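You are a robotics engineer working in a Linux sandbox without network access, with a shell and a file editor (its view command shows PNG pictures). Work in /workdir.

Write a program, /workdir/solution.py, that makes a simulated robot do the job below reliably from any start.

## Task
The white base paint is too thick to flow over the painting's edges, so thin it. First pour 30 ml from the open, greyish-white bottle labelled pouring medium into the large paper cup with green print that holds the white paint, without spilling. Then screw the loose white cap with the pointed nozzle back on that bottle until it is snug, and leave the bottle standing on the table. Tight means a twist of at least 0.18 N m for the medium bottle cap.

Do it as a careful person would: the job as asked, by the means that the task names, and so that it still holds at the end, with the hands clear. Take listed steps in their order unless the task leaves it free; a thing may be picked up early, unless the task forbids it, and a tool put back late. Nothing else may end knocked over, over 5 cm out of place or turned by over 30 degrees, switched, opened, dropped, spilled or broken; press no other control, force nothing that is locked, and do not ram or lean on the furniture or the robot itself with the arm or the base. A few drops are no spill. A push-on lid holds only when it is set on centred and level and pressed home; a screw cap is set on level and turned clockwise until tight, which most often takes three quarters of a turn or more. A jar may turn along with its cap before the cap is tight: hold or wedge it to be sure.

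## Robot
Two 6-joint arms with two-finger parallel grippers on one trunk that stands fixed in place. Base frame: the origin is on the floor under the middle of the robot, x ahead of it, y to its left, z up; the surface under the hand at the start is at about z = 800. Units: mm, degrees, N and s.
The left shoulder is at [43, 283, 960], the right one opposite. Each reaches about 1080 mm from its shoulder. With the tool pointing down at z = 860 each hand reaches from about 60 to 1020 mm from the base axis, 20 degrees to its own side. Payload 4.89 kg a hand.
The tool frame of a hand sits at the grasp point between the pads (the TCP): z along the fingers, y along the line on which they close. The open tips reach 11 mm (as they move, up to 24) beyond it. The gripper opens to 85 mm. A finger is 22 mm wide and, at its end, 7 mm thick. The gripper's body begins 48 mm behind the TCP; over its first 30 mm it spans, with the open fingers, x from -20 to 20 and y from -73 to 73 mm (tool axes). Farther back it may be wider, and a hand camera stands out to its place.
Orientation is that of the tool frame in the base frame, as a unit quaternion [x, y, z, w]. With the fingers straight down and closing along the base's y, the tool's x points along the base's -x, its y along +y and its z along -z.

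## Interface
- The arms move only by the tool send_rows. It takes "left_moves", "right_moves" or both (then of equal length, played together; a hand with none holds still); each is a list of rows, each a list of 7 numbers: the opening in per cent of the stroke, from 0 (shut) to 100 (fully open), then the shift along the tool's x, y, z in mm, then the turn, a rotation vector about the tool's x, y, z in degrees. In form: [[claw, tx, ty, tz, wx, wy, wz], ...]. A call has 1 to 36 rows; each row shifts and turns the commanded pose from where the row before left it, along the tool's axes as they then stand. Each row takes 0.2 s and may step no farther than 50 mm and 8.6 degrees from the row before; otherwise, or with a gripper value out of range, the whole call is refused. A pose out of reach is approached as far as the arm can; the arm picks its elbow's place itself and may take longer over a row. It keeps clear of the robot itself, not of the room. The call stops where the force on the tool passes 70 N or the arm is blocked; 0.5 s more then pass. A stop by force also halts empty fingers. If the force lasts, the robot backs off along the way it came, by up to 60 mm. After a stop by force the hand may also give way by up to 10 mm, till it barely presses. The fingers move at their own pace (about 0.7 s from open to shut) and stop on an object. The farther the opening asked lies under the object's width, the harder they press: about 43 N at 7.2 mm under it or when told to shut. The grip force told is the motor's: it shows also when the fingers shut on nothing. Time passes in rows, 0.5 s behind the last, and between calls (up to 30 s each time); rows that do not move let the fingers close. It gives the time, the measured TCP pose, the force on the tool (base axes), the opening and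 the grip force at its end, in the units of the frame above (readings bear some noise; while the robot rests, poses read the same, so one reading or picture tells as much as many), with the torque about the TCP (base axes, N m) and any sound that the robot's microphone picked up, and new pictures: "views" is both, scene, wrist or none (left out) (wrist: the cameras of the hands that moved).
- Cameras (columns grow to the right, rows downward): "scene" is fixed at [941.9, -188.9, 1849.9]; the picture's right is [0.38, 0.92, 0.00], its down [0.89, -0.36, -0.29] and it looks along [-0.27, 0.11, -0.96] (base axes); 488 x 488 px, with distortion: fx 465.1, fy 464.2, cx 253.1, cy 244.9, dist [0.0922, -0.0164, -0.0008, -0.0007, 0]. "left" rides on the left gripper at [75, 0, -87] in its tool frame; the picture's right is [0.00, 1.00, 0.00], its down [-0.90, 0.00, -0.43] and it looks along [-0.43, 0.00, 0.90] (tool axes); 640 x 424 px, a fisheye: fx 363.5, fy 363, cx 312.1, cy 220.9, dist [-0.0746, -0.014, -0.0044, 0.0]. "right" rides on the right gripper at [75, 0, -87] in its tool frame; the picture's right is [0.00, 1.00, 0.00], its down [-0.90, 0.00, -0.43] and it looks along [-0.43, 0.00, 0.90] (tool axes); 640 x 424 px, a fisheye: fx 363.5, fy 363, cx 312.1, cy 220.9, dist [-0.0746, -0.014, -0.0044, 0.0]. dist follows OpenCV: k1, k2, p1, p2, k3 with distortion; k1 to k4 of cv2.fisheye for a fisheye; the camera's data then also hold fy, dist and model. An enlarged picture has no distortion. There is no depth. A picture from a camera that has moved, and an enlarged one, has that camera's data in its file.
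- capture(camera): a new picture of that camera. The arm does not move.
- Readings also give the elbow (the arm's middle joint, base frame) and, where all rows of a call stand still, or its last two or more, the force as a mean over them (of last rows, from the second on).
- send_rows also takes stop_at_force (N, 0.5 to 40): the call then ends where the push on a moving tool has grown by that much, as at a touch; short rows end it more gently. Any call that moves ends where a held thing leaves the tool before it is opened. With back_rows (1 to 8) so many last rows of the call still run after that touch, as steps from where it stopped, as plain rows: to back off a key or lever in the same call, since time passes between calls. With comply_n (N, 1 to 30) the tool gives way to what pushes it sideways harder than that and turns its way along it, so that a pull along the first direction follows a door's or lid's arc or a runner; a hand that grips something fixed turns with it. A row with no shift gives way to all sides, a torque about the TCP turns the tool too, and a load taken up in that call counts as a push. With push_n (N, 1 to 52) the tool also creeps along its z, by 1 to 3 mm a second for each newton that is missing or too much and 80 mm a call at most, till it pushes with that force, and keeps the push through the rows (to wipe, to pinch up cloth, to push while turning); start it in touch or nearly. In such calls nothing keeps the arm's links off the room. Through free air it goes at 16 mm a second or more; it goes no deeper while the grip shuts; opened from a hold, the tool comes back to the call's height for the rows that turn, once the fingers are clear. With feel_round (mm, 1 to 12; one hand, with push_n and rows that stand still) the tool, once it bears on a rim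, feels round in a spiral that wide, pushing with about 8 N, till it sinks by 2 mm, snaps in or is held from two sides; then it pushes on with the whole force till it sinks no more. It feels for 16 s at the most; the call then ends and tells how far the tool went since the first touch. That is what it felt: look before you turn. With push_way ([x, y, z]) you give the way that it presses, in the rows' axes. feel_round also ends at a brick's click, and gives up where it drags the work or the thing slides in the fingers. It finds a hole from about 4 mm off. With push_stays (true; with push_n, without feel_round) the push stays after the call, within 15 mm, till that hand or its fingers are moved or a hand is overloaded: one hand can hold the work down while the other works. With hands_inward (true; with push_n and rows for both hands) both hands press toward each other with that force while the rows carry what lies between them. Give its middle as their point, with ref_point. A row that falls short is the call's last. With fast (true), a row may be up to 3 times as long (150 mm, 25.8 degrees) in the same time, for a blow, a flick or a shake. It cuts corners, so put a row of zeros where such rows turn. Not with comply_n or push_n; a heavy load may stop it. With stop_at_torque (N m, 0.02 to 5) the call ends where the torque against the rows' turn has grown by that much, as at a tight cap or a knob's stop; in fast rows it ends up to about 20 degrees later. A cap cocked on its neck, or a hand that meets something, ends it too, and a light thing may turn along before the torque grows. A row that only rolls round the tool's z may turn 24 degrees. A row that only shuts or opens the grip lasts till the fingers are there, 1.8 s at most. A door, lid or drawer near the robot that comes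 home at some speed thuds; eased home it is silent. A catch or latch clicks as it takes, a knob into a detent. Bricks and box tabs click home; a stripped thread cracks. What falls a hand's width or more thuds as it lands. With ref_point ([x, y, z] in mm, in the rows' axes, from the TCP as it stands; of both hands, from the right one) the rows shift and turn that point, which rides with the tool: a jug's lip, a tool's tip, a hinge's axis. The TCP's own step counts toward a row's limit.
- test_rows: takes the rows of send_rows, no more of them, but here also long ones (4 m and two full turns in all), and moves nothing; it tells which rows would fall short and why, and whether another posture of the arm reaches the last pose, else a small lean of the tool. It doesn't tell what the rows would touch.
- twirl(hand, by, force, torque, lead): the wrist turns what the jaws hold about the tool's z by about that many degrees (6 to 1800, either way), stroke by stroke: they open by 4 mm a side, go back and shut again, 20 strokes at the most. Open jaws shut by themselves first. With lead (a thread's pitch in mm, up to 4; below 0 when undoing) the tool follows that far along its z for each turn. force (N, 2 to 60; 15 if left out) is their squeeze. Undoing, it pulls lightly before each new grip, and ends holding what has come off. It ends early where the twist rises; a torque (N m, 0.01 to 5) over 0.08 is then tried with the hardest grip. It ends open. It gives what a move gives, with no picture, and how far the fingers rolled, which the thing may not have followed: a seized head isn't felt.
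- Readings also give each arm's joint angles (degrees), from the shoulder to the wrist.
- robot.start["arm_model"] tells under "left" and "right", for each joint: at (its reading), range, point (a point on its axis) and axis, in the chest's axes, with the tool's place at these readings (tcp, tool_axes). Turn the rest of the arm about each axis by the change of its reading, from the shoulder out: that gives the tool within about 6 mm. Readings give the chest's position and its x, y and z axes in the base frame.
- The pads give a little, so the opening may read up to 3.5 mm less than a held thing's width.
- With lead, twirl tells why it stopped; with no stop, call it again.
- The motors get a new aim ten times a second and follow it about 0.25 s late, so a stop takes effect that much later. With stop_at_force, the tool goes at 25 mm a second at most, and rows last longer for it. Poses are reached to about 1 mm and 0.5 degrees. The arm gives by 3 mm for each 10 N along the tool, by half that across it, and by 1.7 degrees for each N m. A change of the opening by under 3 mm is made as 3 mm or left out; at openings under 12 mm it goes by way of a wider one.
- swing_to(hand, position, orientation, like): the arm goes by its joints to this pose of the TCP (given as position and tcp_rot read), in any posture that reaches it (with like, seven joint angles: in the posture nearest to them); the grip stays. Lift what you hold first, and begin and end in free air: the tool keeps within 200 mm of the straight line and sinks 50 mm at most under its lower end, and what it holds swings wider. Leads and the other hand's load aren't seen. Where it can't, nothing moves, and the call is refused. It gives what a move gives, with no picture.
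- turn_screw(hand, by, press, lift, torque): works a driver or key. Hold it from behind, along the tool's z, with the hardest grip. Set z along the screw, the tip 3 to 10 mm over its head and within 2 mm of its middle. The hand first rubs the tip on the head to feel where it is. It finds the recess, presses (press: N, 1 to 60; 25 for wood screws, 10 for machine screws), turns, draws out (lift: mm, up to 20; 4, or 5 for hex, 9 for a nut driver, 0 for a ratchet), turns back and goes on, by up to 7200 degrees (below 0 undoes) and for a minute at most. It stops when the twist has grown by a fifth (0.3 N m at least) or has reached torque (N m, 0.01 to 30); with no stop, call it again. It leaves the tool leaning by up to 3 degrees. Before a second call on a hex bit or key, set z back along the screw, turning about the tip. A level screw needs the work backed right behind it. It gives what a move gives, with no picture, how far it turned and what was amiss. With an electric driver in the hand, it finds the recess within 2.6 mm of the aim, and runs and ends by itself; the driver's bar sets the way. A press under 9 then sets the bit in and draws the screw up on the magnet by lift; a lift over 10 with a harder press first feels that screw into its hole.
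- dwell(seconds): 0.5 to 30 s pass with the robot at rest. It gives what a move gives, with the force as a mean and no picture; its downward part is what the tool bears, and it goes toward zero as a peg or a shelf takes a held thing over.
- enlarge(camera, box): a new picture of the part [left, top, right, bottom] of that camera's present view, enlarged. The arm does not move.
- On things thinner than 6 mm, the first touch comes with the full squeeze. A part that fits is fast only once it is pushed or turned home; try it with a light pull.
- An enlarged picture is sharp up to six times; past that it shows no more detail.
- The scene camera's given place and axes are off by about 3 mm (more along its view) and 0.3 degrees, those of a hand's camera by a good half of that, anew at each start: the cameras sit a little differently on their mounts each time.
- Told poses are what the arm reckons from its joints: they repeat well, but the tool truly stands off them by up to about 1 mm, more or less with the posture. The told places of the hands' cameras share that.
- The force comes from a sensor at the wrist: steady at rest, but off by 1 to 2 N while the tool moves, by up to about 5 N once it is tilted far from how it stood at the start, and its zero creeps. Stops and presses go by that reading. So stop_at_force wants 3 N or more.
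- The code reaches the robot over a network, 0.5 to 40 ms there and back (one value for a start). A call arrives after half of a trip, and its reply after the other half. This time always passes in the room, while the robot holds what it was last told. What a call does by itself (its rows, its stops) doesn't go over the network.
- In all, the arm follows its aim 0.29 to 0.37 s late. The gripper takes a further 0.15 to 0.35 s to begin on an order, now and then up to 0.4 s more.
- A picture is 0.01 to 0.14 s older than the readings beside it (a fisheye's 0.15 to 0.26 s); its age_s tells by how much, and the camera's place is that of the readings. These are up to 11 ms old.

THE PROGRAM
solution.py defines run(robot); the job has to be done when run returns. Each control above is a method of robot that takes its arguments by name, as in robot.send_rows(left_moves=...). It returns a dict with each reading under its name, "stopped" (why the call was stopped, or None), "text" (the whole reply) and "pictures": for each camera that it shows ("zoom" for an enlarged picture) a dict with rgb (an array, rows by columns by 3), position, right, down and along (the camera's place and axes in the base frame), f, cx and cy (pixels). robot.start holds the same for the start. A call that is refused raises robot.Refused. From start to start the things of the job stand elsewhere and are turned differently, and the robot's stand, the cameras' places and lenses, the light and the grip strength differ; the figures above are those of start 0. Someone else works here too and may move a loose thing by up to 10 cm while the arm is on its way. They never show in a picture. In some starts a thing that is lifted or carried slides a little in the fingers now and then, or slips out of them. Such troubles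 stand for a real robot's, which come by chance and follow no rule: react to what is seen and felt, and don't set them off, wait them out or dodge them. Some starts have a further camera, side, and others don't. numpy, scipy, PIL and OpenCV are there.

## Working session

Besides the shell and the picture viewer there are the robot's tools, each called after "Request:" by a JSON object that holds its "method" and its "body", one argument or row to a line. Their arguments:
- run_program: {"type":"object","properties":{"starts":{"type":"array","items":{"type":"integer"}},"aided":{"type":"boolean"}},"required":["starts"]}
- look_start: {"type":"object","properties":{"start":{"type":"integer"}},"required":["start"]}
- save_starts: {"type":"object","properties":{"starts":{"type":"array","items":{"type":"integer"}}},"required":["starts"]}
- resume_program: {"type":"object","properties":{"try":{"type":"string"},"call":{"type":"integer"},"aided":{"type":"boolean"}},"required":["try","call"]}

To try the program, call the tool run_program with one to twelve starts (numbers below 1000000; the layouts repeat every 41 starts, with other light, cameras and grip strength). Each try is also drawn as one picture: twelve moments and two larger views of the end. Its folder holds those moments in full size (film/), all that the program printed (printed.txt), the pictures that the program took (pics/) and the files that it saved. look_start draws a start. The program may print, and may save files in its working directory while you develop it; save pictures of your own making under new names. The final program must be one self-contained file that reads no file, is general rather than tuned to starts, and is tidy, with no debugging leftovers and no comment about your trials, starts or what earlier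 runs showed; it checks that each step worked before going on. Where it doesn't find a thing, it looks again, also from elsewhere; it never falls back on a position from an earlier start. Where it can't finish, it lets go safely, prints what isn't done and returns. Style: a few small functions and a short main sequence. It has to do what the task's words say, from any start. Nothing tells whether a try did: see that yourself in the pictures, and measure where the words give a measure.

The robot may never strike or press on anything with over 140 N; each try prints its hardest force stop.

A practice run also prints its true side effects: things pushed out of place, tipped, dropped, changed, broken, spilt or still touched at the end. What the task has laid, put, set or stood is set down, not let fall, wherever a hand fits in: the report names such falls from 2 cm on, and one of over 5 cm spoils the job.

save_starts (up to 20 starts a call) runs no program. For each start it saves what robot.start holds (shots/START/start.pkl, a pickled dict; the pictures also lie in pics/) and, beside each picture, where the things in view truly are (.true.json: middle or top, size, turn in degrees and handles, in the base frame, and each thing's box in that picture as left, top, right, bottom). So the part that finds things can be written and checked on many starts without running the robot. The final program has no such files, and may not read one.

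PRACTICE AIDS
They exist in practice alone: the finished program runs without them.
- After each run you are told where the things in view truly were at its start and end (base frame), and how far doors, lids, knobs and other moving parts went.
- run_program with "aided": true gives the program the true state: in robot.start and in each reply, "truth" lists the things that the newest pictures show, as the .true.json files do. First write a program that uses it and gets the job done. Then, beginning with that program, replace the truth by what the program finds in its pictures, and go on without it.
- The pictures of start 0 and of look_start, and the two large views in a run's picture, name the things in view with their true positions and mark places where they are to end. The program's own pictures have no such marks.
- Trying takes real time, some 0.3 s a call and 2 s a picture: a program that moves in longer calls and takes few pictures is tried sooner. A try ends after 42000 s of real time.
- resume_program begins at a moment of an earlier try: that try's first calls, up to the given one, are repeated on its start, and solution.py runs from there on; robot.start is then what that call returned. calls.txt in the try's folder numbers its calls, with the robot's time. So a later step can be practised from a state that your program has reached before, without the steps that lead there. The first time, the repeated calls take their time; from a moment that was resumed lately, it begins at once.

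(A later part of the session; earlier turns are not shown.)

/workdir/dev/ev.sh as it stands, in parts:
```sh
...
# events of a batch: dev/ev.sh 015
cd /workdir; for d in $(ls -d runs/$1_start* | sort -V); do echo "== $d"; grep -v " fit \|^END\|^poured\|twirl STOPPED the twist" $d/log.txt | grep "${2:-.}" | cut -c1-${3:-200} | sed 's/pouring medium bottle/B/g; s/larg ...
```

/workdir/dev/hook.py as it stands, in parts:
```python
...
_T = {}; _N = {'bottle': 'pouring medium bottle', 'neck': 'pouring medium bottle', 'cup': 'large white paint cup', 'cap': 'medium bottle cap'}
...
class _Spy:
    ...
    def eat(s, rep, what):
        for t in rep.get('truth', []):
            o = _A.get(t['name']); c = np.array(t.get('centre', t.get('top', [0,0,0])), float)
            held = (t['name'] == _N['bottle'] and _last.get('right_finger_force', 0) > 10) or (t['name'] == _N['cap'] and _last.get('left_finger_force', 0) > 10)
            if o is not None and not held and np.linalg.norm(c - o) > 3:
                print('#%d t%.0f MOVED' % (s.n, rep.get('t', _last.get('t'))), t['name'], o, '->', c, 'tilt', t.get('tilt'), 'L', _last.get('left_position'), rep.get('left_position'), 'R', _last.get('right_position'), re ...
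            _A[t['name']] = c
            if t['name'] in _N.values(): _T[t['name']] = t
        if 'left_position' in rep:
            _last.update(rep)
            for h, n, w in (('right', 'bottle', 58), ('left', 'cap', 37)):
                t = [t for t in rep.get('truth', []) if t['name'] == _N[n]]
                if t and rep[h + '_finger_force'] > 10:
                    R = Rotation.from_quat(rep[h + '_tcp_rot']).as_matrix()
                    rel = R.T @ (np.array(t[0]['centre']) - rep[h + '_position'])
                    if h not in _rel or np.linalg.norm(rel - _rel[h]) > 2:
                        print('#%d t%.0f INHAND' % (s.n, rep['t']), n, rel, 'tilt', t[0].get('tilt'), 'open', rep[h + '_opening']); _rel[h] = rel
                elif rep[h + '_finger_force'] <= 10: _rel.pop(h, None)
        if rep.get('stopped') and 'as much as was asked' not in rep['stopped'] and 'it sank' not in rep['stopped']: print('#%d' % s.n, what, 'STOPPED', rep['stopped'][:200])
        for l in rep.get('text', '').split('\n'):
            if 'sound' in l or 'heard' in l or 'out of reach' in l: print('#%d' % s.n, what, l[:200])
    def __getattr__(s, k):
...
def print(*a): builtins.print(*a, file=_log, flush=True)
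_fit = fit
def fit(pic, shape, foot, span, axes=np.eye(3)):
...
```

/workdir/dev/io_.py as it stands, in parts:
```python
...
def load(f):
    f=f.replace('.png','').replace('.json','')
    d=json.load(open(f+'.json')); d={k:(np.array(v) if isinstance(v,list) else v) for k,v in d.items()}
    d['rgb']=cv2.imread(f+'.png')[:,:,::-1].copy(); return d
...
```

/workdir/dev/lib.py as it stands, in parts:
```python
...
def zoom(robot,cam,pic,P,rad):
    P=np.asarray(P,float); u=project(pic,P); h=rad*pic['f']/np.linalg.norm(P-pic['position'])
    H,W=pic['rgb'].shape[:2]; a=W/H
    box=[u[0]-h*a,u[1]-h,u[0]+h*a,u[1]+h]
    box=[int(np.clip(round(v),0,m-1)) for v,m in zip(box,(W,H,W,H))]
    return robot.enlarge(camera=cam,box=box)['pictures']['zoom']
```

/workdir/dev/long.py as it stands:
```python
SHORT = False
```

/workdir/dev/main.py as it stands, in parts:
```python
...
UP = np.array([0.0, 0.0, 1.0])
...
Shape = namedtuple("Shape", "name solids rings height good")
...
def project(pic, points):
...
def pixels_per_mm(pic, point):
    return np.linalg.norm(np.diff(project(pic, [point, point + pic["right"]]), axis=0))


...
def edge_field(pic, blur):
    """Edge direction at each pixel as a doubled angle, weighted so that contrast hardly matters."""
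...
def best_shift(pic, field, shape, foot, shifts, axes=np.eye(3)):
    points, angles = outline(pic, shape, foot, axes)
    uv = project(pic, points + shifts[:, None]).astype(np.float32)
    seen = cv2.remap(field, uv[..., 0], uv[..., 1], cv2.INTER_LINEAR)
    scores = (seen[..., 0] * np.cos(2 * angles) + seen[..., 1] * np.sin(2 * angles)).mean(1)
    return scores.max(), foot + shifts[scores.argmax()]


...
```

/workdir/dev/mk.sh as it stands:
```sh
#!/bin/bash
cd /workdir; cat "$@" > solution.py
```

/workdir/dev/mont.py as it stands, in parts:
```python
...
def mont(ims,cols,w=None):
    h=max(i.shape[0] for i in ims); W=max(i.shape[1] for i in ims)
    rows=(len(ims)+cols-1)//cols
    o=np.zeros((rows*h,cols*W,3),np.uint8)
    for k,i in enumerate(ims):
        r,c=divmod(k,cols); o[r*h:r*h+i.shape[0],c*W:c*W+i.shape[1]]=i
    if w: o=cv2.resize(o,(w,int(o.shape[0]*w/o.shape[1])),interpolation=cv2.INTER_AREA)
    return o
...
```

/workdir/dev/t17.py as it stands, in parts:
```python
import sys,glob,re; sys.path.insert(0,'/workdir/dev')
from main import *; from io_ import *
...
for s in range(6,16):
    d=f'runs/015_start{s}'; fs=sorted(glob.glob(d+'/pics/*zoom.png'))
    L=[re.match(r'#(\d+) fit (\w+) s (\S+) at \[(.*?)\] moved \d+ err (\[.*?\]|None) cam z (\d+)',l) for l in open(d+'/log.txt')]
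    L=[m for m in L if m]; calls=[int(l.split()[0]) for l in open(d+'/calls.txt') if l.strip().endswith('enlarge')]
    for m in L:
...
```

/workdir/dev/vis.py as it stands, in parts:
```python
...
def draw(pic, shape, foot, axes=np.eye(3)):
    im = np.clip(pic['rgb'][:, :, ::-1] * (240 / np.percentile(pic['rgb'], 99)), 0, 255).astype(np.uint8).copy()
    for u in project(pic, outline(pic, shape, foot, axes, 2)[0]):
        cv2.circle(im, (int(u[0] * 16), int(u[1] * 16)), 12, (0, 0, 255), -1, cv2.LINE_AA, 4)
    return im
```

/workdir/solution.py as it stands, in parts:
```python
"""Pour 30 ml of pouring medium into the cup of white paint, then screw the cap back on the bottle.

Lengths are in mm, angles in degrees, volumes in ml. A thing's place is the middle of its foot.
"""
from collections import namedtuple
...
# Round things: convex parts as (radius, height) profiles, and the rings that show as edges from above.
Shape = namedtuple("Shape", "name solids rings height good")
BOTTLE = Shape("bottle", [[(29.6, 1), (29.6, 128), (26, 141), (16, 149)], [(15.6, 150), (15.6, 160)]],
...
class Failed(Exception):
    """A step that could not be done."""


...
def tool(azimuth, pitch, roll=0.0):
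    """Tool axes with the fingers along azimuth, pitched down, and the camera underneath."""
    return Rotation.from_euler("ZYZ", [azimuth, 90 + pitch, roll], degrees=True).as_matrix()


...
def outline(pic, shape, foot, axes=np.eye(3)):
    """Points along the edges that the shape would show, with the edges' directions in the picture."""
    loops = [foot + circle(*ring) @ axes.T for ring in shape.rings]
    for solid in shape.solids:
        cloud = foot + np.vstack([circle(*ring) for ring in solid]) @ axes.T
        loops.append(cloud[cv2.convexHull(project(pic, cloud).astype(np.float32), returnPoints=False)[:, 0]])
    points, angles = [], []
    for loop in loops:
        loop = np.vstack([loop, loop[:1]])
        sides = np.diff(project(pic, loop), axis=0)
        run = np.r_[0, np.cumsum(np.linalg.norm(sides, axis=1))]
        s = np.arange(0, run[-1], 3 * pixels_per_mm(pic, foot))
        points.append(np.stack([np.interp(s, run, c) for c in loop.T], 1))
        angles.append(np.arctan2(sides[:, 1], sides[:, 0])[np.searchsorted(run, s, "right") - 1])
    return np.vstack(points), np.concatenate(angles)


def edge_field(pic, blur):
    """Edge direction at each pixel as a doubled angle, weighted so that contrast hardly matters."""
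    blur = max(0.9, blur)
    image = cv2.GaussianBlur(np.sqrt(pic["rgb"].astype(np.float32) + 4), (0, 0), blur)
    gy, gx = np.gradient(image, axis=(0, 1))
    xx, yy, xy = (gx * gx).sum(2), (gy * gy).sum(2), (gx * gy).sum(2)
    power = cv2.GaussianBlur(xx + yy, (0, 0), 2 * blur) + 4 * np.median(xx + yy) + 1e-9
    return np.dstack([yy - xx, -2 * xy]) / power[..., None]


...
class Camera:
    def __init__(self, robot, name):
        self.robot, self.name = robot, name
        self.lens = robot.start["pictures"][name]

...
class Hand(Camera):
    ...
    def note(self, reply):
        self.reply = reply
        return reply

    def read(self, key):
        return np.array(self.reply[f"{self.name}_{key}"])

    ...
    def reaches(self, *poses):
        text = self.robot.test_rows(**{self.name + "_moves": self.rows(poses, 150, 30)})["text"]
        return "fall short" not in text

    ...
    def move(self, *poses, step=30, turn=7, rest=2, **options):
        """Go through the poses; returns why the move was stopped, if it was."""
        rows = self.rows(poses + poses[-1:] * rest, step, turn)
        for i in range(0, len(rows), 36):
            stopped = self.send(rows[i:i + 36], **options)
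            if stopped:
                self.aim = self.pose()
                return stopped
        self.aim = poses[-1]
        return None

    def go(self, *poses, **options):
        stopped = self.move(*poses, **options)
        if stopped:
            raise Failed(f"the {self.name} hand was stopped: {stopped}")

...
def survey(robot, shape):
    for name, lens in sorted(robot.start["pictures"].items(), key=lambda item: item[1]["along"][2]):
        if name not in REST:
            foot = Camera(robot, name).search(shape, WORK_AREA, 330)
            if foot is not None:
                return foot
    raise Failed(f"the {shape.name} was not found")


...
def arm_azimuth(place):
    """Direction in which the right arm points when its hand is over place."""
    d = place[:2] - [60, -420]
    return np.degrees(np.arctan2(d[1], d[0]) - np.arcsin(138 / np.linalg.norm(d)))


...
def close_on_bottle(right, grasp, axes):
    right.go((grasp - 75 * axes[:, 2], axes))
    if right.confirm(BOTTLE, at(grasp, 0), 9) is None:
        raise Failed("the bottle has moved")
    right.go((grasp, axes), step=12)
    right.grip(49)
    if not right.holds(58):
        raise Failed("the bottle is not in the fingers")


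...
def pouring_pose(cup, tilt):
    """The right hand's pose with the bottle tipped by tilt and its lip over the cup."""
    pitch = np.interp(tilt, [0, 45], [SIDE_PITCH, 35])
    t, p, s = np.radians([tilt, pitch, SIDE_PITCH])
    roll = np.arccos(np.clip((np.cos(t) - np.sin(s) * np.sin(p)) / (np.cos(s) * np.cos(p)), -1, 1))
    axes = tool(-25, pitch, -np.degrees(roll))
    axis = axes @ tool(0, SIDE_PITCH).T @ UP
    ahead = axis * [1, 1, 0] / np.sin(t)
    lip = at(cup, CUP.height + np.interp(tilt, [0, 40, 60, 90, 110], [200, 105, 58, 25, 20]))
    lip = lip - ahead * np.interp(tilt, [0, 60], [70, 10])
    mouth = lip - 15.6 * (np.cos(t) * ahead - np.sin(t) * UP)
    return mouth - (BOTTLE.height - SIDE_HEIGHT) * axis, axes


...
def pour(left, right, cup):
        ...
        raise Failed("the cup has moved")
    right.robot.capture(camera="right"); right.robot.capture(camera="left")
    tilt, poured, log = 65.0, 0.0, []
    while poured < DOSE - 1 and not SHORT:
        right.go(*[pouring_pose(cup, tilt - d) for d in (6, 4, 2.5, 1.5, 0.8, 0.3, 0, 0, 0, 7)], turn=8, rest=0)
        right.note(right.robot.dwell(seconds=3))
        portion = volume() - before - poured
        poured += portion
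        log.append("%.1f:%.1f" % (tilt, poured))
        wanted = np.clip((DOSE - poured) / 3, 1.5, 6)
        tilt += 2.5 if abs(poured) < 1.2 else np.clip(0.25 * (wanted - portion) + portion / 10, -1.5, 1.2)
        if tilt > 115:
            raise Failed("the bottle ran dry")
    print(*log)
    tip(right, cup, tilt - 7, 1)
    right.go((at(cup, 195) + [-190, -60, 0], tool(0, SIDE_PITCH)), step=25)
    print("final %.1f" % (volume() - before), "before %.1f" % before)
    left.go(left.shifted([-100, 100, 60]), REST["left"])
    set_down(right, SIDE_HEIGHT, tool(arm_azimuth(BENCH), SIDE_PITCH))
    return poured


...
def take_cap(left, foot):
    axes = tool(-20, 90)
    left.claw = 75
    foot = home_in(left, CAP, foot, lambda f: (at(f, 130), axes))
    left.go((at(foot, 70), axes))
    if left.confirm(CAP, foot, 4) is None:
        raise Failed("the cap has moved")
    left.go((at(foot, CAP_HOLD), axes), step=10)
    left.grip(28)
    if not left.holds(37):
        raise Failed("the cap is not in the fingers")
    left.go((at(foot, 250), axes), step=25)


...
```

```bash
cd /workdir; cat > dev/t18.py <<'E'
import sys,glob,re; sys.path.insert(0,'/workdir/dev')
from main import *; from io_ import *; from dr import draw; from mont import mont
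D={'cap':[],'neck':[]}
for s in (6,7,8,9,11,12,13,14,15):
    d=f'runs/015_start{s}'; fs=sorted(glob.glob(d+'/pics/*zoom.png'))
    L=[re.match(r'#(\d+) fit (\w+) s (\S+) at \[(.*?)\] moved \d+ err (\[.*?\]|None) cam z (\d+)',l) for l in open(d+'/log.txt')]
    calls=[int(l.split()[0]) for l in open(d+'/calls.txt') if l.strip().endswith('enlarge')]
    for m in L:
        if m and m[2] in D and int(m[6])<1700:
            pic=load(fs[calls.index(int(m[1]))]); foot=np.array(m[4].split(),float)
            D[m[2]].append((pic,foot,edge_field(pic,.4*pixels_per_mm(pic,foot))))
sh3=np.stack(np.meshgrid(*[np.arange(-2,2.1,.4)]*2,[-2,-1,0,1,2]),-1).reshape(-1,3)
def ev(kind,shape): return [best_shift(p,f,shape,ft,sh3) for p,ft,f in D[kind]]
def opt(kind,mk,x):
    sc=lambda x:np.mean([s for s,_ in ev(kind,mk(x))]); x=np.array(x,float); b=sc(x); print(kind,b)
    for st in (1,.5,.25):
        for _ in range(2):
            for i in range(len(x)):
                for sg in (1,-1):
                    y=x.copy(); y[i]+=sg*st; v=sc(y)
                    if v>b+.002: x,b=y,v; break
    print(x,b,np.round([s for s,_ in ev(kind,mk(x))],2)); return mk(x)
c=opt('cap',lambda x:Shape('cap',[[(18.5,0),(18.5,x[0]),(x[1],15)],[(x[2],15),(x[3],x[4]),(x[5],47)]],[(x[6],x[7])],47,.7),[14,17.5,7.5,4.6,26,2.4,18.2,14.5])
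n=opt('neck',lambda x:Shape('neck',[[(x[0],x[1]),(x[0],160)]],[(x[2],160),(x[3],160)],160,.5),[15.6,150,15.6,14.3])
ims=[]
for k,sh,idx in (('cap',c,(1,2,5,8)),('neck',n,(0,1,2,5))):
    r=ev(k,sh)
    for i in idx:
        p=D[k][i][0]; im=draw(p,sh,r[i][1]); u=project(p,r[i][1]+UP*(20 if k=='cap' else 155)); w=int(38*pixels_per_mm(p,r[i][1]+UP*(20 if k=='cap' else 155)))
        ims.append(cv2.resize(cv2.getRectSubPix(im,(2*w,2*w),tuple(map(float,u))),(330,330),interpolation=cv2.INTER_AREA))
cv2.imwrite('v/a.png',mont(ims,4))
E
time python3 dev/t18.py
```

```text
cap 1.1025797487711613
[14.   17.5   4.25  4.1  27.5   2.4  18.2  14.5 ] 1.2147643503558168 [1.45 1.27 0.86 1.51 1.18 0.9  1.41 1.22 0.91 1.48 1.2  0.92 1.56 1.15
 0.95 1.54 1.24 0.9  1.54 1.29 0.89 1.56 1.19 0.97 1.53 1.25 0.92]
neck 0.7317903363589311
[ 14.6  147.5   14.6   14.55] 0.9250968346584847 [0.9  0.89 0.84 0.95 0.88 0.94 0.94 0.86 1.12]
real	0m14.151s
user	0m14.104s
sys	0m0.232s
```

View /workdir/v/a.png

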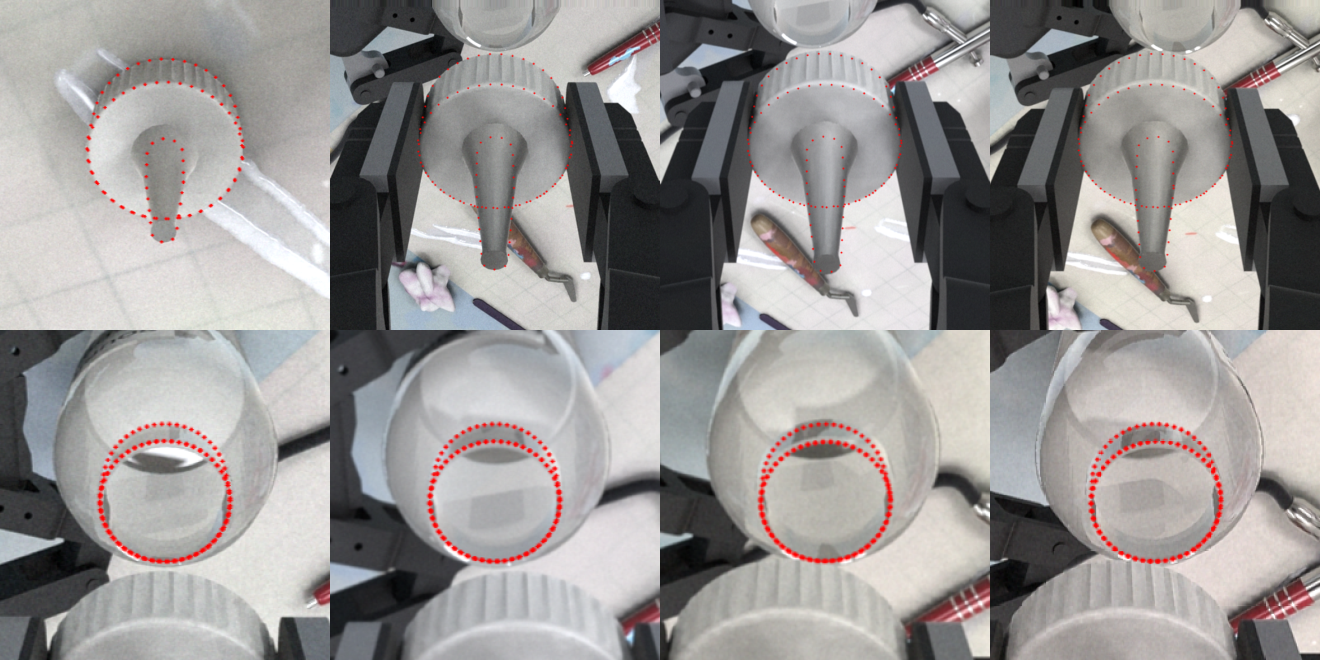

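```bash
cd /workdir; cp dev/main.py dev/main_v2.py; cat > dev/main.py <<'E'
"""Pour 30 ml of pouring medium into the cup of white paint, then screw the cap back on the bottle.

Lengths are in mm, angles in degrees, volumes in ml. A thing's place is the middle of its foot.
"""
from collections import namedtuple

import cv2
import numpy as np
from scipy.spatial.transform import Rotation

DOSE = 30.0
TWIST = 0.3                                 # N m, with a margin over what counts as tight
TABLE = 800.0
UP = np.array([0.0, 0.0, 1.0])
WORK_AREA = np.array([760.0, 0.0, TABLE])   # middle of the part of the table that is searched
BENCH = np.array([440.0, 200.0, TABLE])     # where both hands can work on the bottle

# A round thing: its convex parts as (radius, height) profiles, the rings that show as edges from above,
# its height, and the least score of a good match.
Shape = namedtuple("Shape", "name solids rings height good")
BOTTLE = Shape("bottle", [[(29.6, 1), (29.6, 128), (26, 141), (16, 149)], [(15.6, 150), (15.6, 160)]],
               [(15.6, 160), (14.3, 160)], 160, 0.45)
BODY = Shape("body", [[(28.6, 0.5), (29.2, 2), (29.2, 128)]], [], 128, 0.4)
MOUTH = Shape("mouth", [[(14.6, -12.5), (14.6, 0)]], [(14.6, 0)], 0, 0.5)
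CUP = Shape("cup", [[(30.1, 0), (40.8, 82)]], [(42.4, 83), (40.4, 83)], 84, 0.6)
CAP = Shape("cap", [[(18.5, 0), (18.5, 14), (17.5, 15)], [(4.3, 15), (4.1, 27.5), (2.4, 47)]],
            [(18.2, 14.5)], 47, 0.85)
CUP_FLOOR_RADIUS, CUP_TAPER = 29.5, 0.13
CAP_HOLD = 25.0                             # TCP above the foot of the held cap
CAP_SEAT = 151.0                            # foot of the loose cap on the standing bottle

# How the bottle sits in the fingers: the TCP's height on it, how far short of its axis the TCP is,
# and how steeply the fingers point towards its foot.
Hold = namedtuple("Hold", "height depth pitch")
SIDE_HOLD = Hold(70.0, 0.0, 25.0)


class Failed(Exception):
    """A step that could not be done."""


# ---------------------------------------------------------------- geometry

def at(place, height):
    return np.array([place[0], place[1], TABLE + height])


def heading(azimuth):
    return np.array([np.cos(np.radians(azimuth)), np.sin(np.radians(azimuth)), 0.0])


def tool(azimuth, pitch, roll=0.0):
    """Tool axes with the fingers along azimuth, pitched down, and the camera underneath."""
    return Rotation.from_euler("ZYZ", [azimuth, 90 + pitch, roll], degrees=True).as_matrix()


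def circle(radius, height):
    a = np.linspace(0, 2 * np.pi, 48, endpoint=False)
    return np.c_[radius * np.cos(a), radius * np.sin(a), np.full(len(a), height)]


def grid(spans, step):
    """Shifts that fill the box of these half sizes."""
    return np.stack(np.meshgrid(*[np.arange(-s, s + step / 2, step) for s in spans]), -1).reshape(-1, 3)


def project(pic, points):
    d = (np.asarray(points, float) - pic["position"]) @ np.c_[pic["right"], pic["down"], pic["along"]]
    r = np.hypot(d[..., 0], d[..., 1]) + 1e-9
    k = pic.get("dist", np.zeros(4))
    t = np.arctan2(r, d[..., 2]) if pic.get("model") == "fisheye" else r / np.maximum(d[..., 2], 1.0)
    t = t * (1 + k[0] * t ** 2 + k[1] * t ** 4)
    return d[..., :2] * (pic["f"] * t / r)[..., None] + [pic["cx"], pic["cy"]]


def pixels_per_mm(pic, point):
    return np.linalg.norm(np.diff(project(pic, [point, point + pic["right"]]), axis=0))


# ---------------------------------------------------------------- vision

def outline(pic, shape, foot, axes):
    """Points along the edges that the shape would show, with the edges' directions in the picture."""
    loops = [foot + circle(*ring) @ axes.T for ring in shape.rings]
    for solid in shape.solids:
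        cloud = foot + np.vstack([circle(*ring) for ring in solid]) @ axes.T
        loops.append(cloud[cv2.convexHull(project(pic, cloud).astype(np.float32), returnPoints=False)[:, 0]])
    points, angles = [], []
    for loop in loops:
        loop = np.vstack([loop, loop[:1]])
        sides = np.diff(project(pic, loop), axis=0)
        run = np.r_[0, np.cumsum(np.linalg.norm(sides, axis=1))]
        s = np.arange(0, run[-1], 3 * pixels_per_mm(pic, foot))
        points.append(np.stack([np.interp(s, run, c) for c in loop.T], 1))
        angles.append(np.arctan2(sides[:, 1], sides[:, 0])[np.searchsorted(run, s, "right") - 1])
    return np.vstack(points), np.concatenate(angles)


def edge_field(pic, blur):
    """Edge direction at each pixel as a doubled angle, weighted so that contrast hardly matters."""
    blur = max(0.9, blur)
    image = cv2.GaussianBlur(np.sqrt(pic["rgb"].astype(np.float32) + 4), (0, 0), blur)
    gy, gx = np.gradient(image, axis=(0, 1))
    xx, yy, xy = (gx * gx).sum(2), (gy * gy).sum(2), (gx * gy).sum(2)
    power = cv2.GaussianBlur(xx + yy, (0, 0), 2 * blur) + 4 * np.median(xx + yy) + 1e-9
    return np.dstack([yy - xx, -2 * xy]) / power[..., None]


def best_shift(pic, field, shape, foot, shifts, axes=np.eye(3)):
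    """Score and place of the shift at which the shape's outline lies best on the picture's edges."""
    points, angles = outline(pic, shape, foot, axes)
    shifts = shifts @ axes.T
    uv = project(pic, points + shifts[:, None]).astype(np.float32)
    seen = cv2.remap(field, uv[..., 0], uv[..., 1], cv2.INTER_LINEAR)
    scores = (seen[..., 0] * np.cos(2 * angles) + seen[..., 1] * np.sin(2 * angles)).mean(1)
    return scores.max(), foot + shifts[scores.argmax()]


def fit(pic, shape, foot, span, rise=0):
    """Score and place of the best match of the upright shape within span beside and rise above or below foot."""
    for step in (1.5, 0.5, 0.1):
        field = edge_field(pic, max(0.4, 0.55 * step) * pixels_per_mm(pic, foot))
        score, foot = best_shift(pic, field, shape, foot, grid([span, span, rise], step))
        span, rise = 2 * step, min(rise, 2 * step)
    return score, foot


def fit_hold(pic, tcp, tool_axes, hold):
    """Score and hold that match the hand camera's picture of the held bottle best."""
    hold = hold._replace(height=hold.height + 18)
    for spans, turn, step in (([10, 2, 26], 18, 2.0), ([2, 2, 3], 2, 0.5)):
        field, found = edge_field(pic, 1 + step / 2), []
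        for pitch in hold.pitch + np.arange(-turn, turn + step / 2, step):
            axes = tool_axes @ tool(0, pitch).T
            foot = tcp + axes @ [hold.depth, 0, -hold.height]
            score, foot = best_shift(pic, field, BODY, foot, grid(spans, step), axes)
            depth, _, rise = axes.T @ (foot - tcp)
            found.append((score, Hold(-rise, depth, pitch)))
        score, hold = max(found)
    return score, hold


def paint_line(pic, cup):
    """Heights at which the paint meets the cup's far wall, from one side to the other."""
    away = cup - pic["position"]
    heights = np.arange(30, 76, 0.05)
    angle, height = np.meshgrid(np.arctan2(away[1], away[0]) + np.radians(np.arange(-55, 56)), heights)
    radius = CUP_FLOOR_RADIUS + CUP_TAPER * height
    uv = project(pic, cup + np.dstack([radius * np.cos(angle), radius * np.sin(angle), height]))
    wall = cv2.remap(pic["rgb"].astype(np.float32).mean(2), uv.astype(np.float32), None, cv2.INTER_LINEAR)
    darkening = -np.gradient(cv2.GaussianBlur(np.log(wall + 5), (0, 0), 1.5, sigmaY=5), axis=0)
    return heights[darkening.argmax(axis=0)]


def paint_volume(pic, cup):
    line = paint_line(pic, cup)
    radius = CUP_FLOOR_RADIUS + CUP_TAPER * np.median(line + line[::-1]) / 2
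    return np.pi * (radius ** 3 - CUP_FLOOR_RADIUS ** 3) / (3000 * CUP_TAPER)


# ---------------------------------------------------------------- cameras and hands

class Camera:
    def __init__(self, robot, name):
        self.robot, self.name = robot, name
        self.lens = robot.start["pictures"][name]

    def view(self):
        return self.lens

    def enlarge(self, point, radius):
        view = self.view()
        size = np.array(view["rgb"].shape[1::-1]) - 1
        half = np.clip(radius * pixels_per_mm(view, point), 12, size.min() / 2)
        middle = np.clip(project(view, point), half, size - half)
        box = [int(v) for v in np.r_[middle - half, middle + half]]
        return self.robot.enlarge(camera=self.name, box=box)["pictures"]["zoom"]

    def match(self, shape, foot, span):
        return fit(self.enlarge(foot + UP * shape.height / 2, 35 + 0.35 * shape.height + span), shape, foot, span)

    def confirm(self, shape, foot, span):
        """The exact place of the shape if it stands within span of foot, else None."""
        score, seen = self.match(shape, foot, span + 3)
        return seen if score > shape.good and np.linalg.norm(seen - foot) < span else None

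    def search(self, shape, middle, span):
        """Places within span of middle where the shape may stand, the likeliest first."""
        half = span / np.ceil(span / 140)
        rough = []
        for tile in middle + grid([span - half, span - half, 0], 2 * half):
            pic = self.enlarge(tile + UP * shape.height / 2, 1.2 * half + 60)
            field = edge_field(pic, 1.2 * pixels_per_mm(pic, tile))
            cells = tile + grid([30 * np.ceil(half / 30 - 1)] * 2 + [0], 60)
            rough += [best_shift(pic, field, shape, foot, grid([30, 30, 0], 2.5)) for foot in cells]
        close = []
        for _, foot in sorted(rough, key=lambda f: -f[0]):
            if len(close) < 5 and all(np.linalg.norm(foot - other) > 20 for _, other in close):
                close.append(self.match(shape, foot, 9))
        return [foot for score, foot in sorted(close, key=lambda f: -f[0]) if score > shape.good]


class Hand(Camera):
    def __init__(self, robot, name, side):
        super().__init__(robot, name)
        self.reply = robot.start
        self.width = 85.0
        self.rest = np.array([430.0, side * 400 + 80, 1180]), tool(0, 90)
        tcp, axes = self.pose()
        self.mount = {k: axes.T @ self.lens[k] for k in ("right", "down", "along")}
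        self.mount_place = axes.T @ (self.lens["position"] - tcp)

    def read(self, key):
        return np.array(self.reply[f"{self.name}_{key}"])

    def pose(self):
        return self.read("position"), Rotation.from_quat(self.read("tcp_rot")).as_matrix()

    def shifted(self, shift):
        tcp, axes = self.pose()
        return tcp + shift, axes

    def height(self):
        return self.pose()[0][2] - TABLE

    def view(self):
        tcp, axes = self.pose()
        return {**self.lens, **{k: axes @ v for k, v in self.mount.items()}, "position": tcp + axes @ self.mount_place}

    def viewpoint(self, point, azimuth, pitch, elevation, distance):
        """The pose in which the camera looks down on point from that elevation and distance."""
        axes, e = tool(azimuth, pitch), np.radians(elevation)
        return point + distance * (np.sin(e) * UP - np.cos(e) * heading(azimuth)) - axes @ self.mount_place, axes

    def rows(self, poses, step, turn):
        (tcp, axes), rows = self.pose(), []
        for goal, goal_axes in poses:
            spin = Rotation.from_matrix(axes.T @ goal_axes).as_rotvec(degrees=True)
            n = int(np.ceil(max(np.linalg.norm(goal - tcp) / step, np.linalg.norm(spin) / turn, 1)))
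            for k in range(n):
                now = axes @ Rotation.from_rotvec(spin * k / n, degrees=True).as_matrix()
                rows.append([float(v) for v in (self.width / 0.85, *now.T @ (goal - tcp) / n, *spin / n)])
            tcp, axes = goal, goal_axes
        return rows

    def reaches(self, *poses):
        return "fall short" not in self.robot.test_rows(**{self.name + "_moves": self.rows(poses, 150, 30)})["text"]

    def move(self, *poses, step=30, turn=7, settle=2, **options):
        """Go through the poses; returns why the move was stopped, if it was."""
        rows = self.rows(poses + poses[-1:] * settle, step, turn)
        for i in range(0, len(rows), 36):
            self.reply = self.robot.send_rows(**{self.name + "_moves": rows[i:i + 36]}, **options)
            if self.reply["stopped"] or "out of reach" in self.reply["text"]:
                return self.reply["stopped"] or "out of reach"
        return None

    def go(self, *poses, **options):
        stopped = self.move(*poses, **options)
        if stopped:
            raise Failed(f"the {self.name} hand was stopped: {stopped}")

    def wait(self, seconds):
        self.reply = self.robot.dwell(seconds=seconds)

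    def grip(self, width):
        self.width = width
        self.move(self.pose(), settle=1)

    def holds(self):
        return self.read("opening") > self.width + 3

    def let_go(self, width, back):
        self.grip(width)
        self.go(self.shifted(-back * self.pose()[1][:, 2]), step=20)


# ---------------------------------------------------------------- finding things

def sightings(hand, shape, hint):
    """Places where the thing may be: at the hint, as the fixed cameras see it, as the hand sees it from above."""
    if hint is not None:
        yield hint
    hand.go(hand.rest)
    for name, lens in sorted(hand.robot.start["pictures"].items(), key=lambda item: item[1]["along"][2]):
        if name not in ("left", "right"):
            yield from Camera(hand.robot, name).search(shape, WORK_AREA, 390)
    for spot in WORK_AREA + [[180, -60, 0], [-20, 60, 0], [-220, 120, 0]]:
        hand.go(hand.viewpoint(spot, 0, 80, 60, 520))
        yield from hand.search(shape, spot, 200)


def find(hand, shape, viewpoint, hint=None):
    """The thing's exact place, with the hand left at the viewpoint from which it was seen."""
    for foot in sightings(hand, shape, hint):
        for _ in range(3):
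            if foot is None or not hand.reaches(viewpoint(foot)):
                break
            hand.go(viewpoint(foot))
            seen = hand.confirm(shape, foot, 14)
            if seen is not None:
                return seen
            foot = next(iter(hand.search(shape, foot, 120)), None)
    raise Failed(f"the {shape.name} was not found")


# ---------------------------------------------------------------- the bottle

def arm_azimuth(place):
    """Direction in which the right arm points when its hand is over place."""
    d = place[:2] - [60, -420]
    return np.degrees(np.arctan2(d[1], d[0]) - np.arcsin(138 / np.linalg.norm(d)))


def upright_pose(place, azimuth, hold, lift=0.0):
    """The right hand's pose with the bottle upright, that far above place."""
    return at(place, hold.height + lift) - hold.depth * heading(azimuth), tool(azimuth, max(hold.pitch, 21))


def find_bottle(right, hint=None):
    return find(right, BOTTLE, lambda foot: right.viewpoint(at(foot, 100), arm_azimuth(foot) - 10, 60, 43, 290), hint)


def take_bottle(right, foot, azimuth, hold):
    grasp, axes = upright_pose(foot, azimuth, hold)
    right.go((at(foot, 190) - 120 * heading(azimuth), axes), (grasp - 80 * axes[:, 2], axes))
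    if right.confirm(BOTTLE, foot, 14) is None:
        raise Failed("the bottle was moved")
    right.go((grasp, axes), step=12)
    right.grip(45)
    if not 54 < right.read("opening") < 62:
        right.let_go(85, 80)
        raise Failed("the bottle is not in the fingers")


def see_hold(right, hold):
    """How the bottle sits in the fingers now; the hold as it was unless the bottle has clearly slid."""
    if not right.holds():
        right.let_go(85, 60)
        raise Failed("the bottle slipped out of the fingers")
    score, seen = fit_hold(right.robot.capture(camera=right.name)["pictures"][right.name], *right.pose(), hold)
    return seen if score > BODY.good and np.any(np.abs(np.subtract(seen, hold)) > [5, 7, 4]) else hold


def stand_bottle(right, place, azimuth, hold):
    """Lower the bottle until it meets the table, and let go of it."""
    right.move(upright_pose(place, azimuth, hold, 140), upright_pose(place, azimuth, hold, 65), step=25)
    for _ in range(3):
        hold = see_hold(right, hold)
        right.move(upright_pose(place, azimuth, hold, 35), step=12)
        touched = right.move(upright_pose(place, azimuth, hold, -15), step=4, stop_at_force=5)
        if touched and right.height() < hold.height + 8:
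            break
    right.let_go(85, 80)


def fetch_bottle(right):
    """Take the bottle as low as the hand's camera clears the cup, and stand it on the bench."""
    foot = find_bottle(right)
    for swing, pitch in ((-28, 47), (-18, 47), (-10, 46), (-5, 44), (0, 42), (0, 39), (0, 36)):
        azimuth = arm_azimuth(foot) + swing
        hold = Hold(CUP.height + 10 - tool(0, pitch)[2] @ [86, 0, -85], 3.0, pitch)
        if right.reaches(upright_pose(foot, azimuth, hold._replace(depth=-6))):
            break
    else:
        raise Failed("the bottle is out of reach")
    take_bottle(right, foot, azimuth, hold)
    right.move(right.shifted(150 * UP - 25 * heading(azimuth)), step=12)
    hold = see_hold(right, hold)
    if hold.height > 112:
        stand_bottle(right, foot, azimuth, hold)
        raise Failed("the bottle slid in the fingers")
    stand_bottle(right, BENCH, arm_azimuth(BENCH), hold)


def hold_from_side(right):
    foot = find_bottle(right, BENCH)
    if np.linalg.norm(foot - BENCH) > 120:
        fetch_bottle(right)
        foot = find_bottle(right, BENCH)
    take_bottle(right, foot, arm_azimuth(foot), SIDE_HOLD)
    return foot


# ---------------------------------------------------------------- pouring

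def pouring_pose(cup, hold, tilt):
    """The right hand's pose with the bottle tipped by tilt and its lip over the cup."""
    pitch = np.interp(tilt, [0, 45], [hold.pitch, 35])
    t, p, h = np.radians([tilt, pitch, hold.pitch])
    roll = np.arccos(np.clip((np.cos(t) - np.sin(h) * np.sin(p)) / (np.cos(h) * np.cos(p)), -1, 1))
    axes = tool(-25, pitch, -np.degrees(roll))
    bottle = axes @ tool(0, hold.pitch).T
    ahead = bottle[:, 2] * [1, 1, 0] / np.sin(t)
    lip = at(cup, CUP.height + np.interp(tilt, [0, 40, 60, 90, 110], [210, 110, 60, 25, 20]))
    lip = lip - ahead * np.interp(tilt, [0, 60], [70, 10]) + UP * max(0, 0.7 * (hold.height - 85))
    mouth = lip - 15.6 * (np.cos(t) * ahead - np.sin(t) * UP)
    return mouth - bottle @ [hold.depth, 0, BOTTLE.height - hold.height], axes


class Pouring:
    """Tips out small portions while the left hand's camera watches the level in the cup."""

    def __init__(self, left, right):
        self.left, self.right = left, right
        self.poured, self.cup, self.hold, self.tilt = 0.0, None, SIDE_HOLD, 1.0

    def volume(self):
        pic = self.left.enlarge(at(self.cup, 70), 62)
        score, seen = fit(pic, CUP, self.cup, 4.5)
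        if score < CUP.good or np.linalg.norm(seen - self.cup) > 3:
            raise Failed("the cup was moved")
        return paint_volume(pic, self.cup)

    def check_hold(self):
        """True if the bottle has slid a little; fails if it has slid too far to pour."""
        before, self.hold = self.hold, see_hold(self.right, self.hold)
        if self.hold.height > 105 or not 10 < self.hold.pitch < 42:
            raise Failed("the bottle slid in the fingers")
        return self.hold != before

    def tip(self, *tilts, **options):
        self.tilt = tilts[-1]
        return self.right.move(*[pouring_pose(self.cup, self.hold, t) for t in tilts], step=20, turn=8, **options)

    def swing(self, tilt):
        return self.tip(*np.linspace(self.tilt, tilt, 2 + int(abs(tilt - self.tilt) / 6))[1:])

    def meter(self, base):
        """Nod the bottle a little farther each time. The medium gushes once it runs, so each nod is brief."""
        peak = 65.0
        while self.poured < DOSE - 1 and not SHORT:
            if peak > 115:
                raise Failed("the bottle ran dry")
            stopped = self.tip(*peak - np.array([7, 5, 3, 1.7, 0.8, 0.3, 0, 0, 0, 5, 10]), settle=0)
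            self.right.wait(3)
            portion = self.volume() - base - self.poured
            self.poured += portion
            note("%.1f:%.1f" % (peak, self.poured))
            if stopped:
                raise Failed(f"the right hand was stopped: {stopped}")
            wanted = np.clip((DOSE - self.poured) / 3, 1.5, 6)
            peak += 2.5 if abs(self.poured) < 1.2 else np.clip((wanted - portion) / 4 + portion / 10, -1.5, 1.2)
            if self.check_hold():
                peak -= 3

    def pour(self):
        left, right = self.left, self.right
        self.cup = find(left, CUP, lambda foot: left.viewpoint(at(foot, 70), -60, 65, 52, 340), self.cup)
        base = self.volume() - self.poured
        bench = hold_from_side(right)
        self.hold, self.tilt = SIDE_HOLD, 1.0
        beside = self.cup + [-190, -60, 0]
        right.move(right.shifted(140 * UP), step=12)
        try:
            right.go(upright_pose(beside, 0, self.hold, 140), step=25)
            self.check_hold()
            self.volume()
            if self.tip(1.0) or self.swing(55):
                raise Failed("the bottle could not be brought over the cup")
            self.check_hold()
            self.meter(base)
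        finally:
            if self.tilt > 1:
                self.swing(1.0)
            right.move(upright_pose(beside, 0, self.hold, 140), step=25)
            stand_bottle(right, bench, arm_azimuth(bench), see_hold(right, self.hold))
        note("final %.1f" % (self.volume() - base))
        left.go(left.shifted([-100, 100, 60]), left.rest)


# ---------------------------------------------------------------- the cap

def take_cap(left):
    """Two looks a quarter turn apart cancel the camera's offset, so the cap ends up on the tool's axis."""
    left.grip(64)
    first = find(left, CAP, lambda foot: (at(foot, 220), tool(-110, 90)))
    axes = tool(-20, 90)
    left.go((at(first, 220), axes), (at(first, 130), axes))
    second = left.confirm(CAP, first, 10)
    if second is None:
        raise Failed("the cap was moved")
    foot = (first + second + np.cross(UP, second - first)) / 2
    left.go((at(foot, 65), axes))
    if not left.move((at(foot, CAP_HOLD), axes), step=5, stop_at_force=6):
        left.grip(28)
    if not 34 < left.read("opening") < 40:
        left.let_go(64, 100)
        raise Failed("the cap is not in the fingers")
    return foot


def seat_cap(left, bottle):
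    """Lower the held cap over the neck, feeling for it if the cap lands on the rim."""
    axes = tool(arm_azimuth(bottle) - 90, 90)
    left.go((at(bottle, 245) + 15 * heading(arm_azimuth(bottle) - 90), axes), step=25)
    mouth = left.confirm(MOUTH, at(bottle, BOTTLE.height), 12)
    tcp = left.pose()[0]
    score, cap = fit(left.enlarge(tcp - 8 * UP, 40), CAP, tcp - (CAP_HOLD + 3) * UP, 6, 6)
    if mouth is None or score < 0.5:
        raise Failed("the cap or the bottle's mouth is not in sight")
    target, carry = mouth + tcp - cap, tcp[2] - cap[2]
    left.go((target + 6 * UP, axes), step=12)
    left.move((target - 18 * UP, axes), step=2, stop_at_force=6)
    note("touch %.1f carry %.1f" % (left.height() - carry, carry))
    if left.height() - carry > CAP_SEAT + 3:
        left.move(left.pose(), push_n=8, feel_round=6)
    note("seat %.1f" % (left.height() - carry))
    if left.height() - carry > CAP_SEAT + 5:
        left.go(left.shifted(40 * UP), step=10)
        raise Failed("the cap did not go over the neck")


def tighten_cap(left):
    left.grip(46)
    left.go((at(left.pose()[0], CAP_SEAT + CAP_HOLD), left.pose()[1]))
    left.reply = left.robot.twirl(hand=left.name, by=720, force=20, torque=TWIST, lead=3.5)
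    note(left.reply["text"].split("\n")[-3:], left.height() - CAP_HOLD)
    if "rose to the torque" not in str(left.reply["stopped"]):
        raise Failed(f"the cap is not tight: {left.reply['stopped']}")


def cap_bottle(left, right):
    home = take_cap(left)
    try:
        left.move(left.shifted(220 * UP), step=20)
        bottle = hold_from_side(right)
        persist(seat_cap, left, bottle)
        persist(tighten_cap, left)
    except Failed:
        if left.holds():
            left.move((at(home, 245), tool(-20, 90)), (at(home, 50), tool(-20, 90)))
            left.move((at(home, CAP_HOLD - 1), tool(-20, 90)), step=4, stop_at_force=5)
        raise
    finally:
        left.let_go(64, 100)
        if right.holds():
            right.let_go(85, 80)


# ---------------------------------------------------------------- the job

def persist(step, *args):
    """Give a step three tries; each one looks at things anew."""
    for tries_left in (2, 1, 0):
        try:
            return step(*args)
        except Failed as failure:
            if not tries_left:
                raise
            print("Trying again:", failure)


def run(robot):
    left, right = Hand(robot, "left", 1), Hand(robot, "right", -1)
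    pouring = Pouring(left, right)
    try:
        left.go(left.rest)
        persist(fetch_bottle, right)
        persist(pouring.pour)
        persist(cap_bottle, left, right)
        print(f"Poured {pouring.poured:.0f} ml; the cap is tight.")
    except (Failed, robot.Refused) as failure:
        print(f"Not done: {failure}. Poured {pouring.poured:.0f} of {DOSE:.0f} ml; the cap is not known to be tight.")
    for hand in (left, right):
        hand.move(hand.shifted(max(0, 300 - hand.height()) * UP), hand.rest)
E
python3 - <<'E'
h=open('/workdir/dev/hook.py').read()
a=h.index('_fit = fit')
h=h[:a]+'''def note(*a): print('#%d' % _S.n, *a)
_fit = fit
def fit(pic, shape, foot, span, rise=0):
    score, f = _fit(pic, shape, foot, span, rise); t = _T.get(_N.get(shape.name))
    print('#%d fit %s s %.2f at' % (_S.n, shape.name, score), f, 'moved %.0f' % np.linalg.norm(f - foot), 'err', (f[:2] - t['centre'][:2]) if t else None, 'cam z %.0f' % pic['position'][2])
    return score, f
_fh = fit_hold
def fit_hold(pic, tcp, R, hold):
    s, h = _fh(pic, tcp, R, hold); t = _T.get(_N['bottle']); B = R @ tool(0, h.pitch).T
    print('#%d hold s %.2f' % (_S.n, s), np.array(h), 'was', np.array(hold), 'err', B.T @ (tcp + B @ [h.depth, 0, 80 - h.height] - t['centre']) if t else None, 'tilt %.0f' % np.degrees(np.arccos(B[2, 2])), t and t.get('tilt'))
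    return s, h
_pv = paint_volume
def paint_volume(pic, cup):
    v = _pv(pic, cup); print('#%d vol %.1f cup %.2f %.2f' % (_S.n, v, cup[0], cup[1])); return v
_run = run
def run(robot):
    global _S
    _S = _Spy(robot); _run(_S)
    print('END', {k: (v['centre'], v.get('tilt'), v['foot_top_z']) for k, v in _T.items()})
'''
h=h.replace("'neck':","'mouth':")
open('/workdir/dev/hook.py','w').write(h)
E
dev/mk.sh dev/main.py dev/long.py dev/hook.py; python3 -m pyflakes solution.py 2>&1 | head; python3 -c "import ast;ast.parse(open('/workdir/solution.py').read())"
```

```text
python3.13: No module named pyflakes
```

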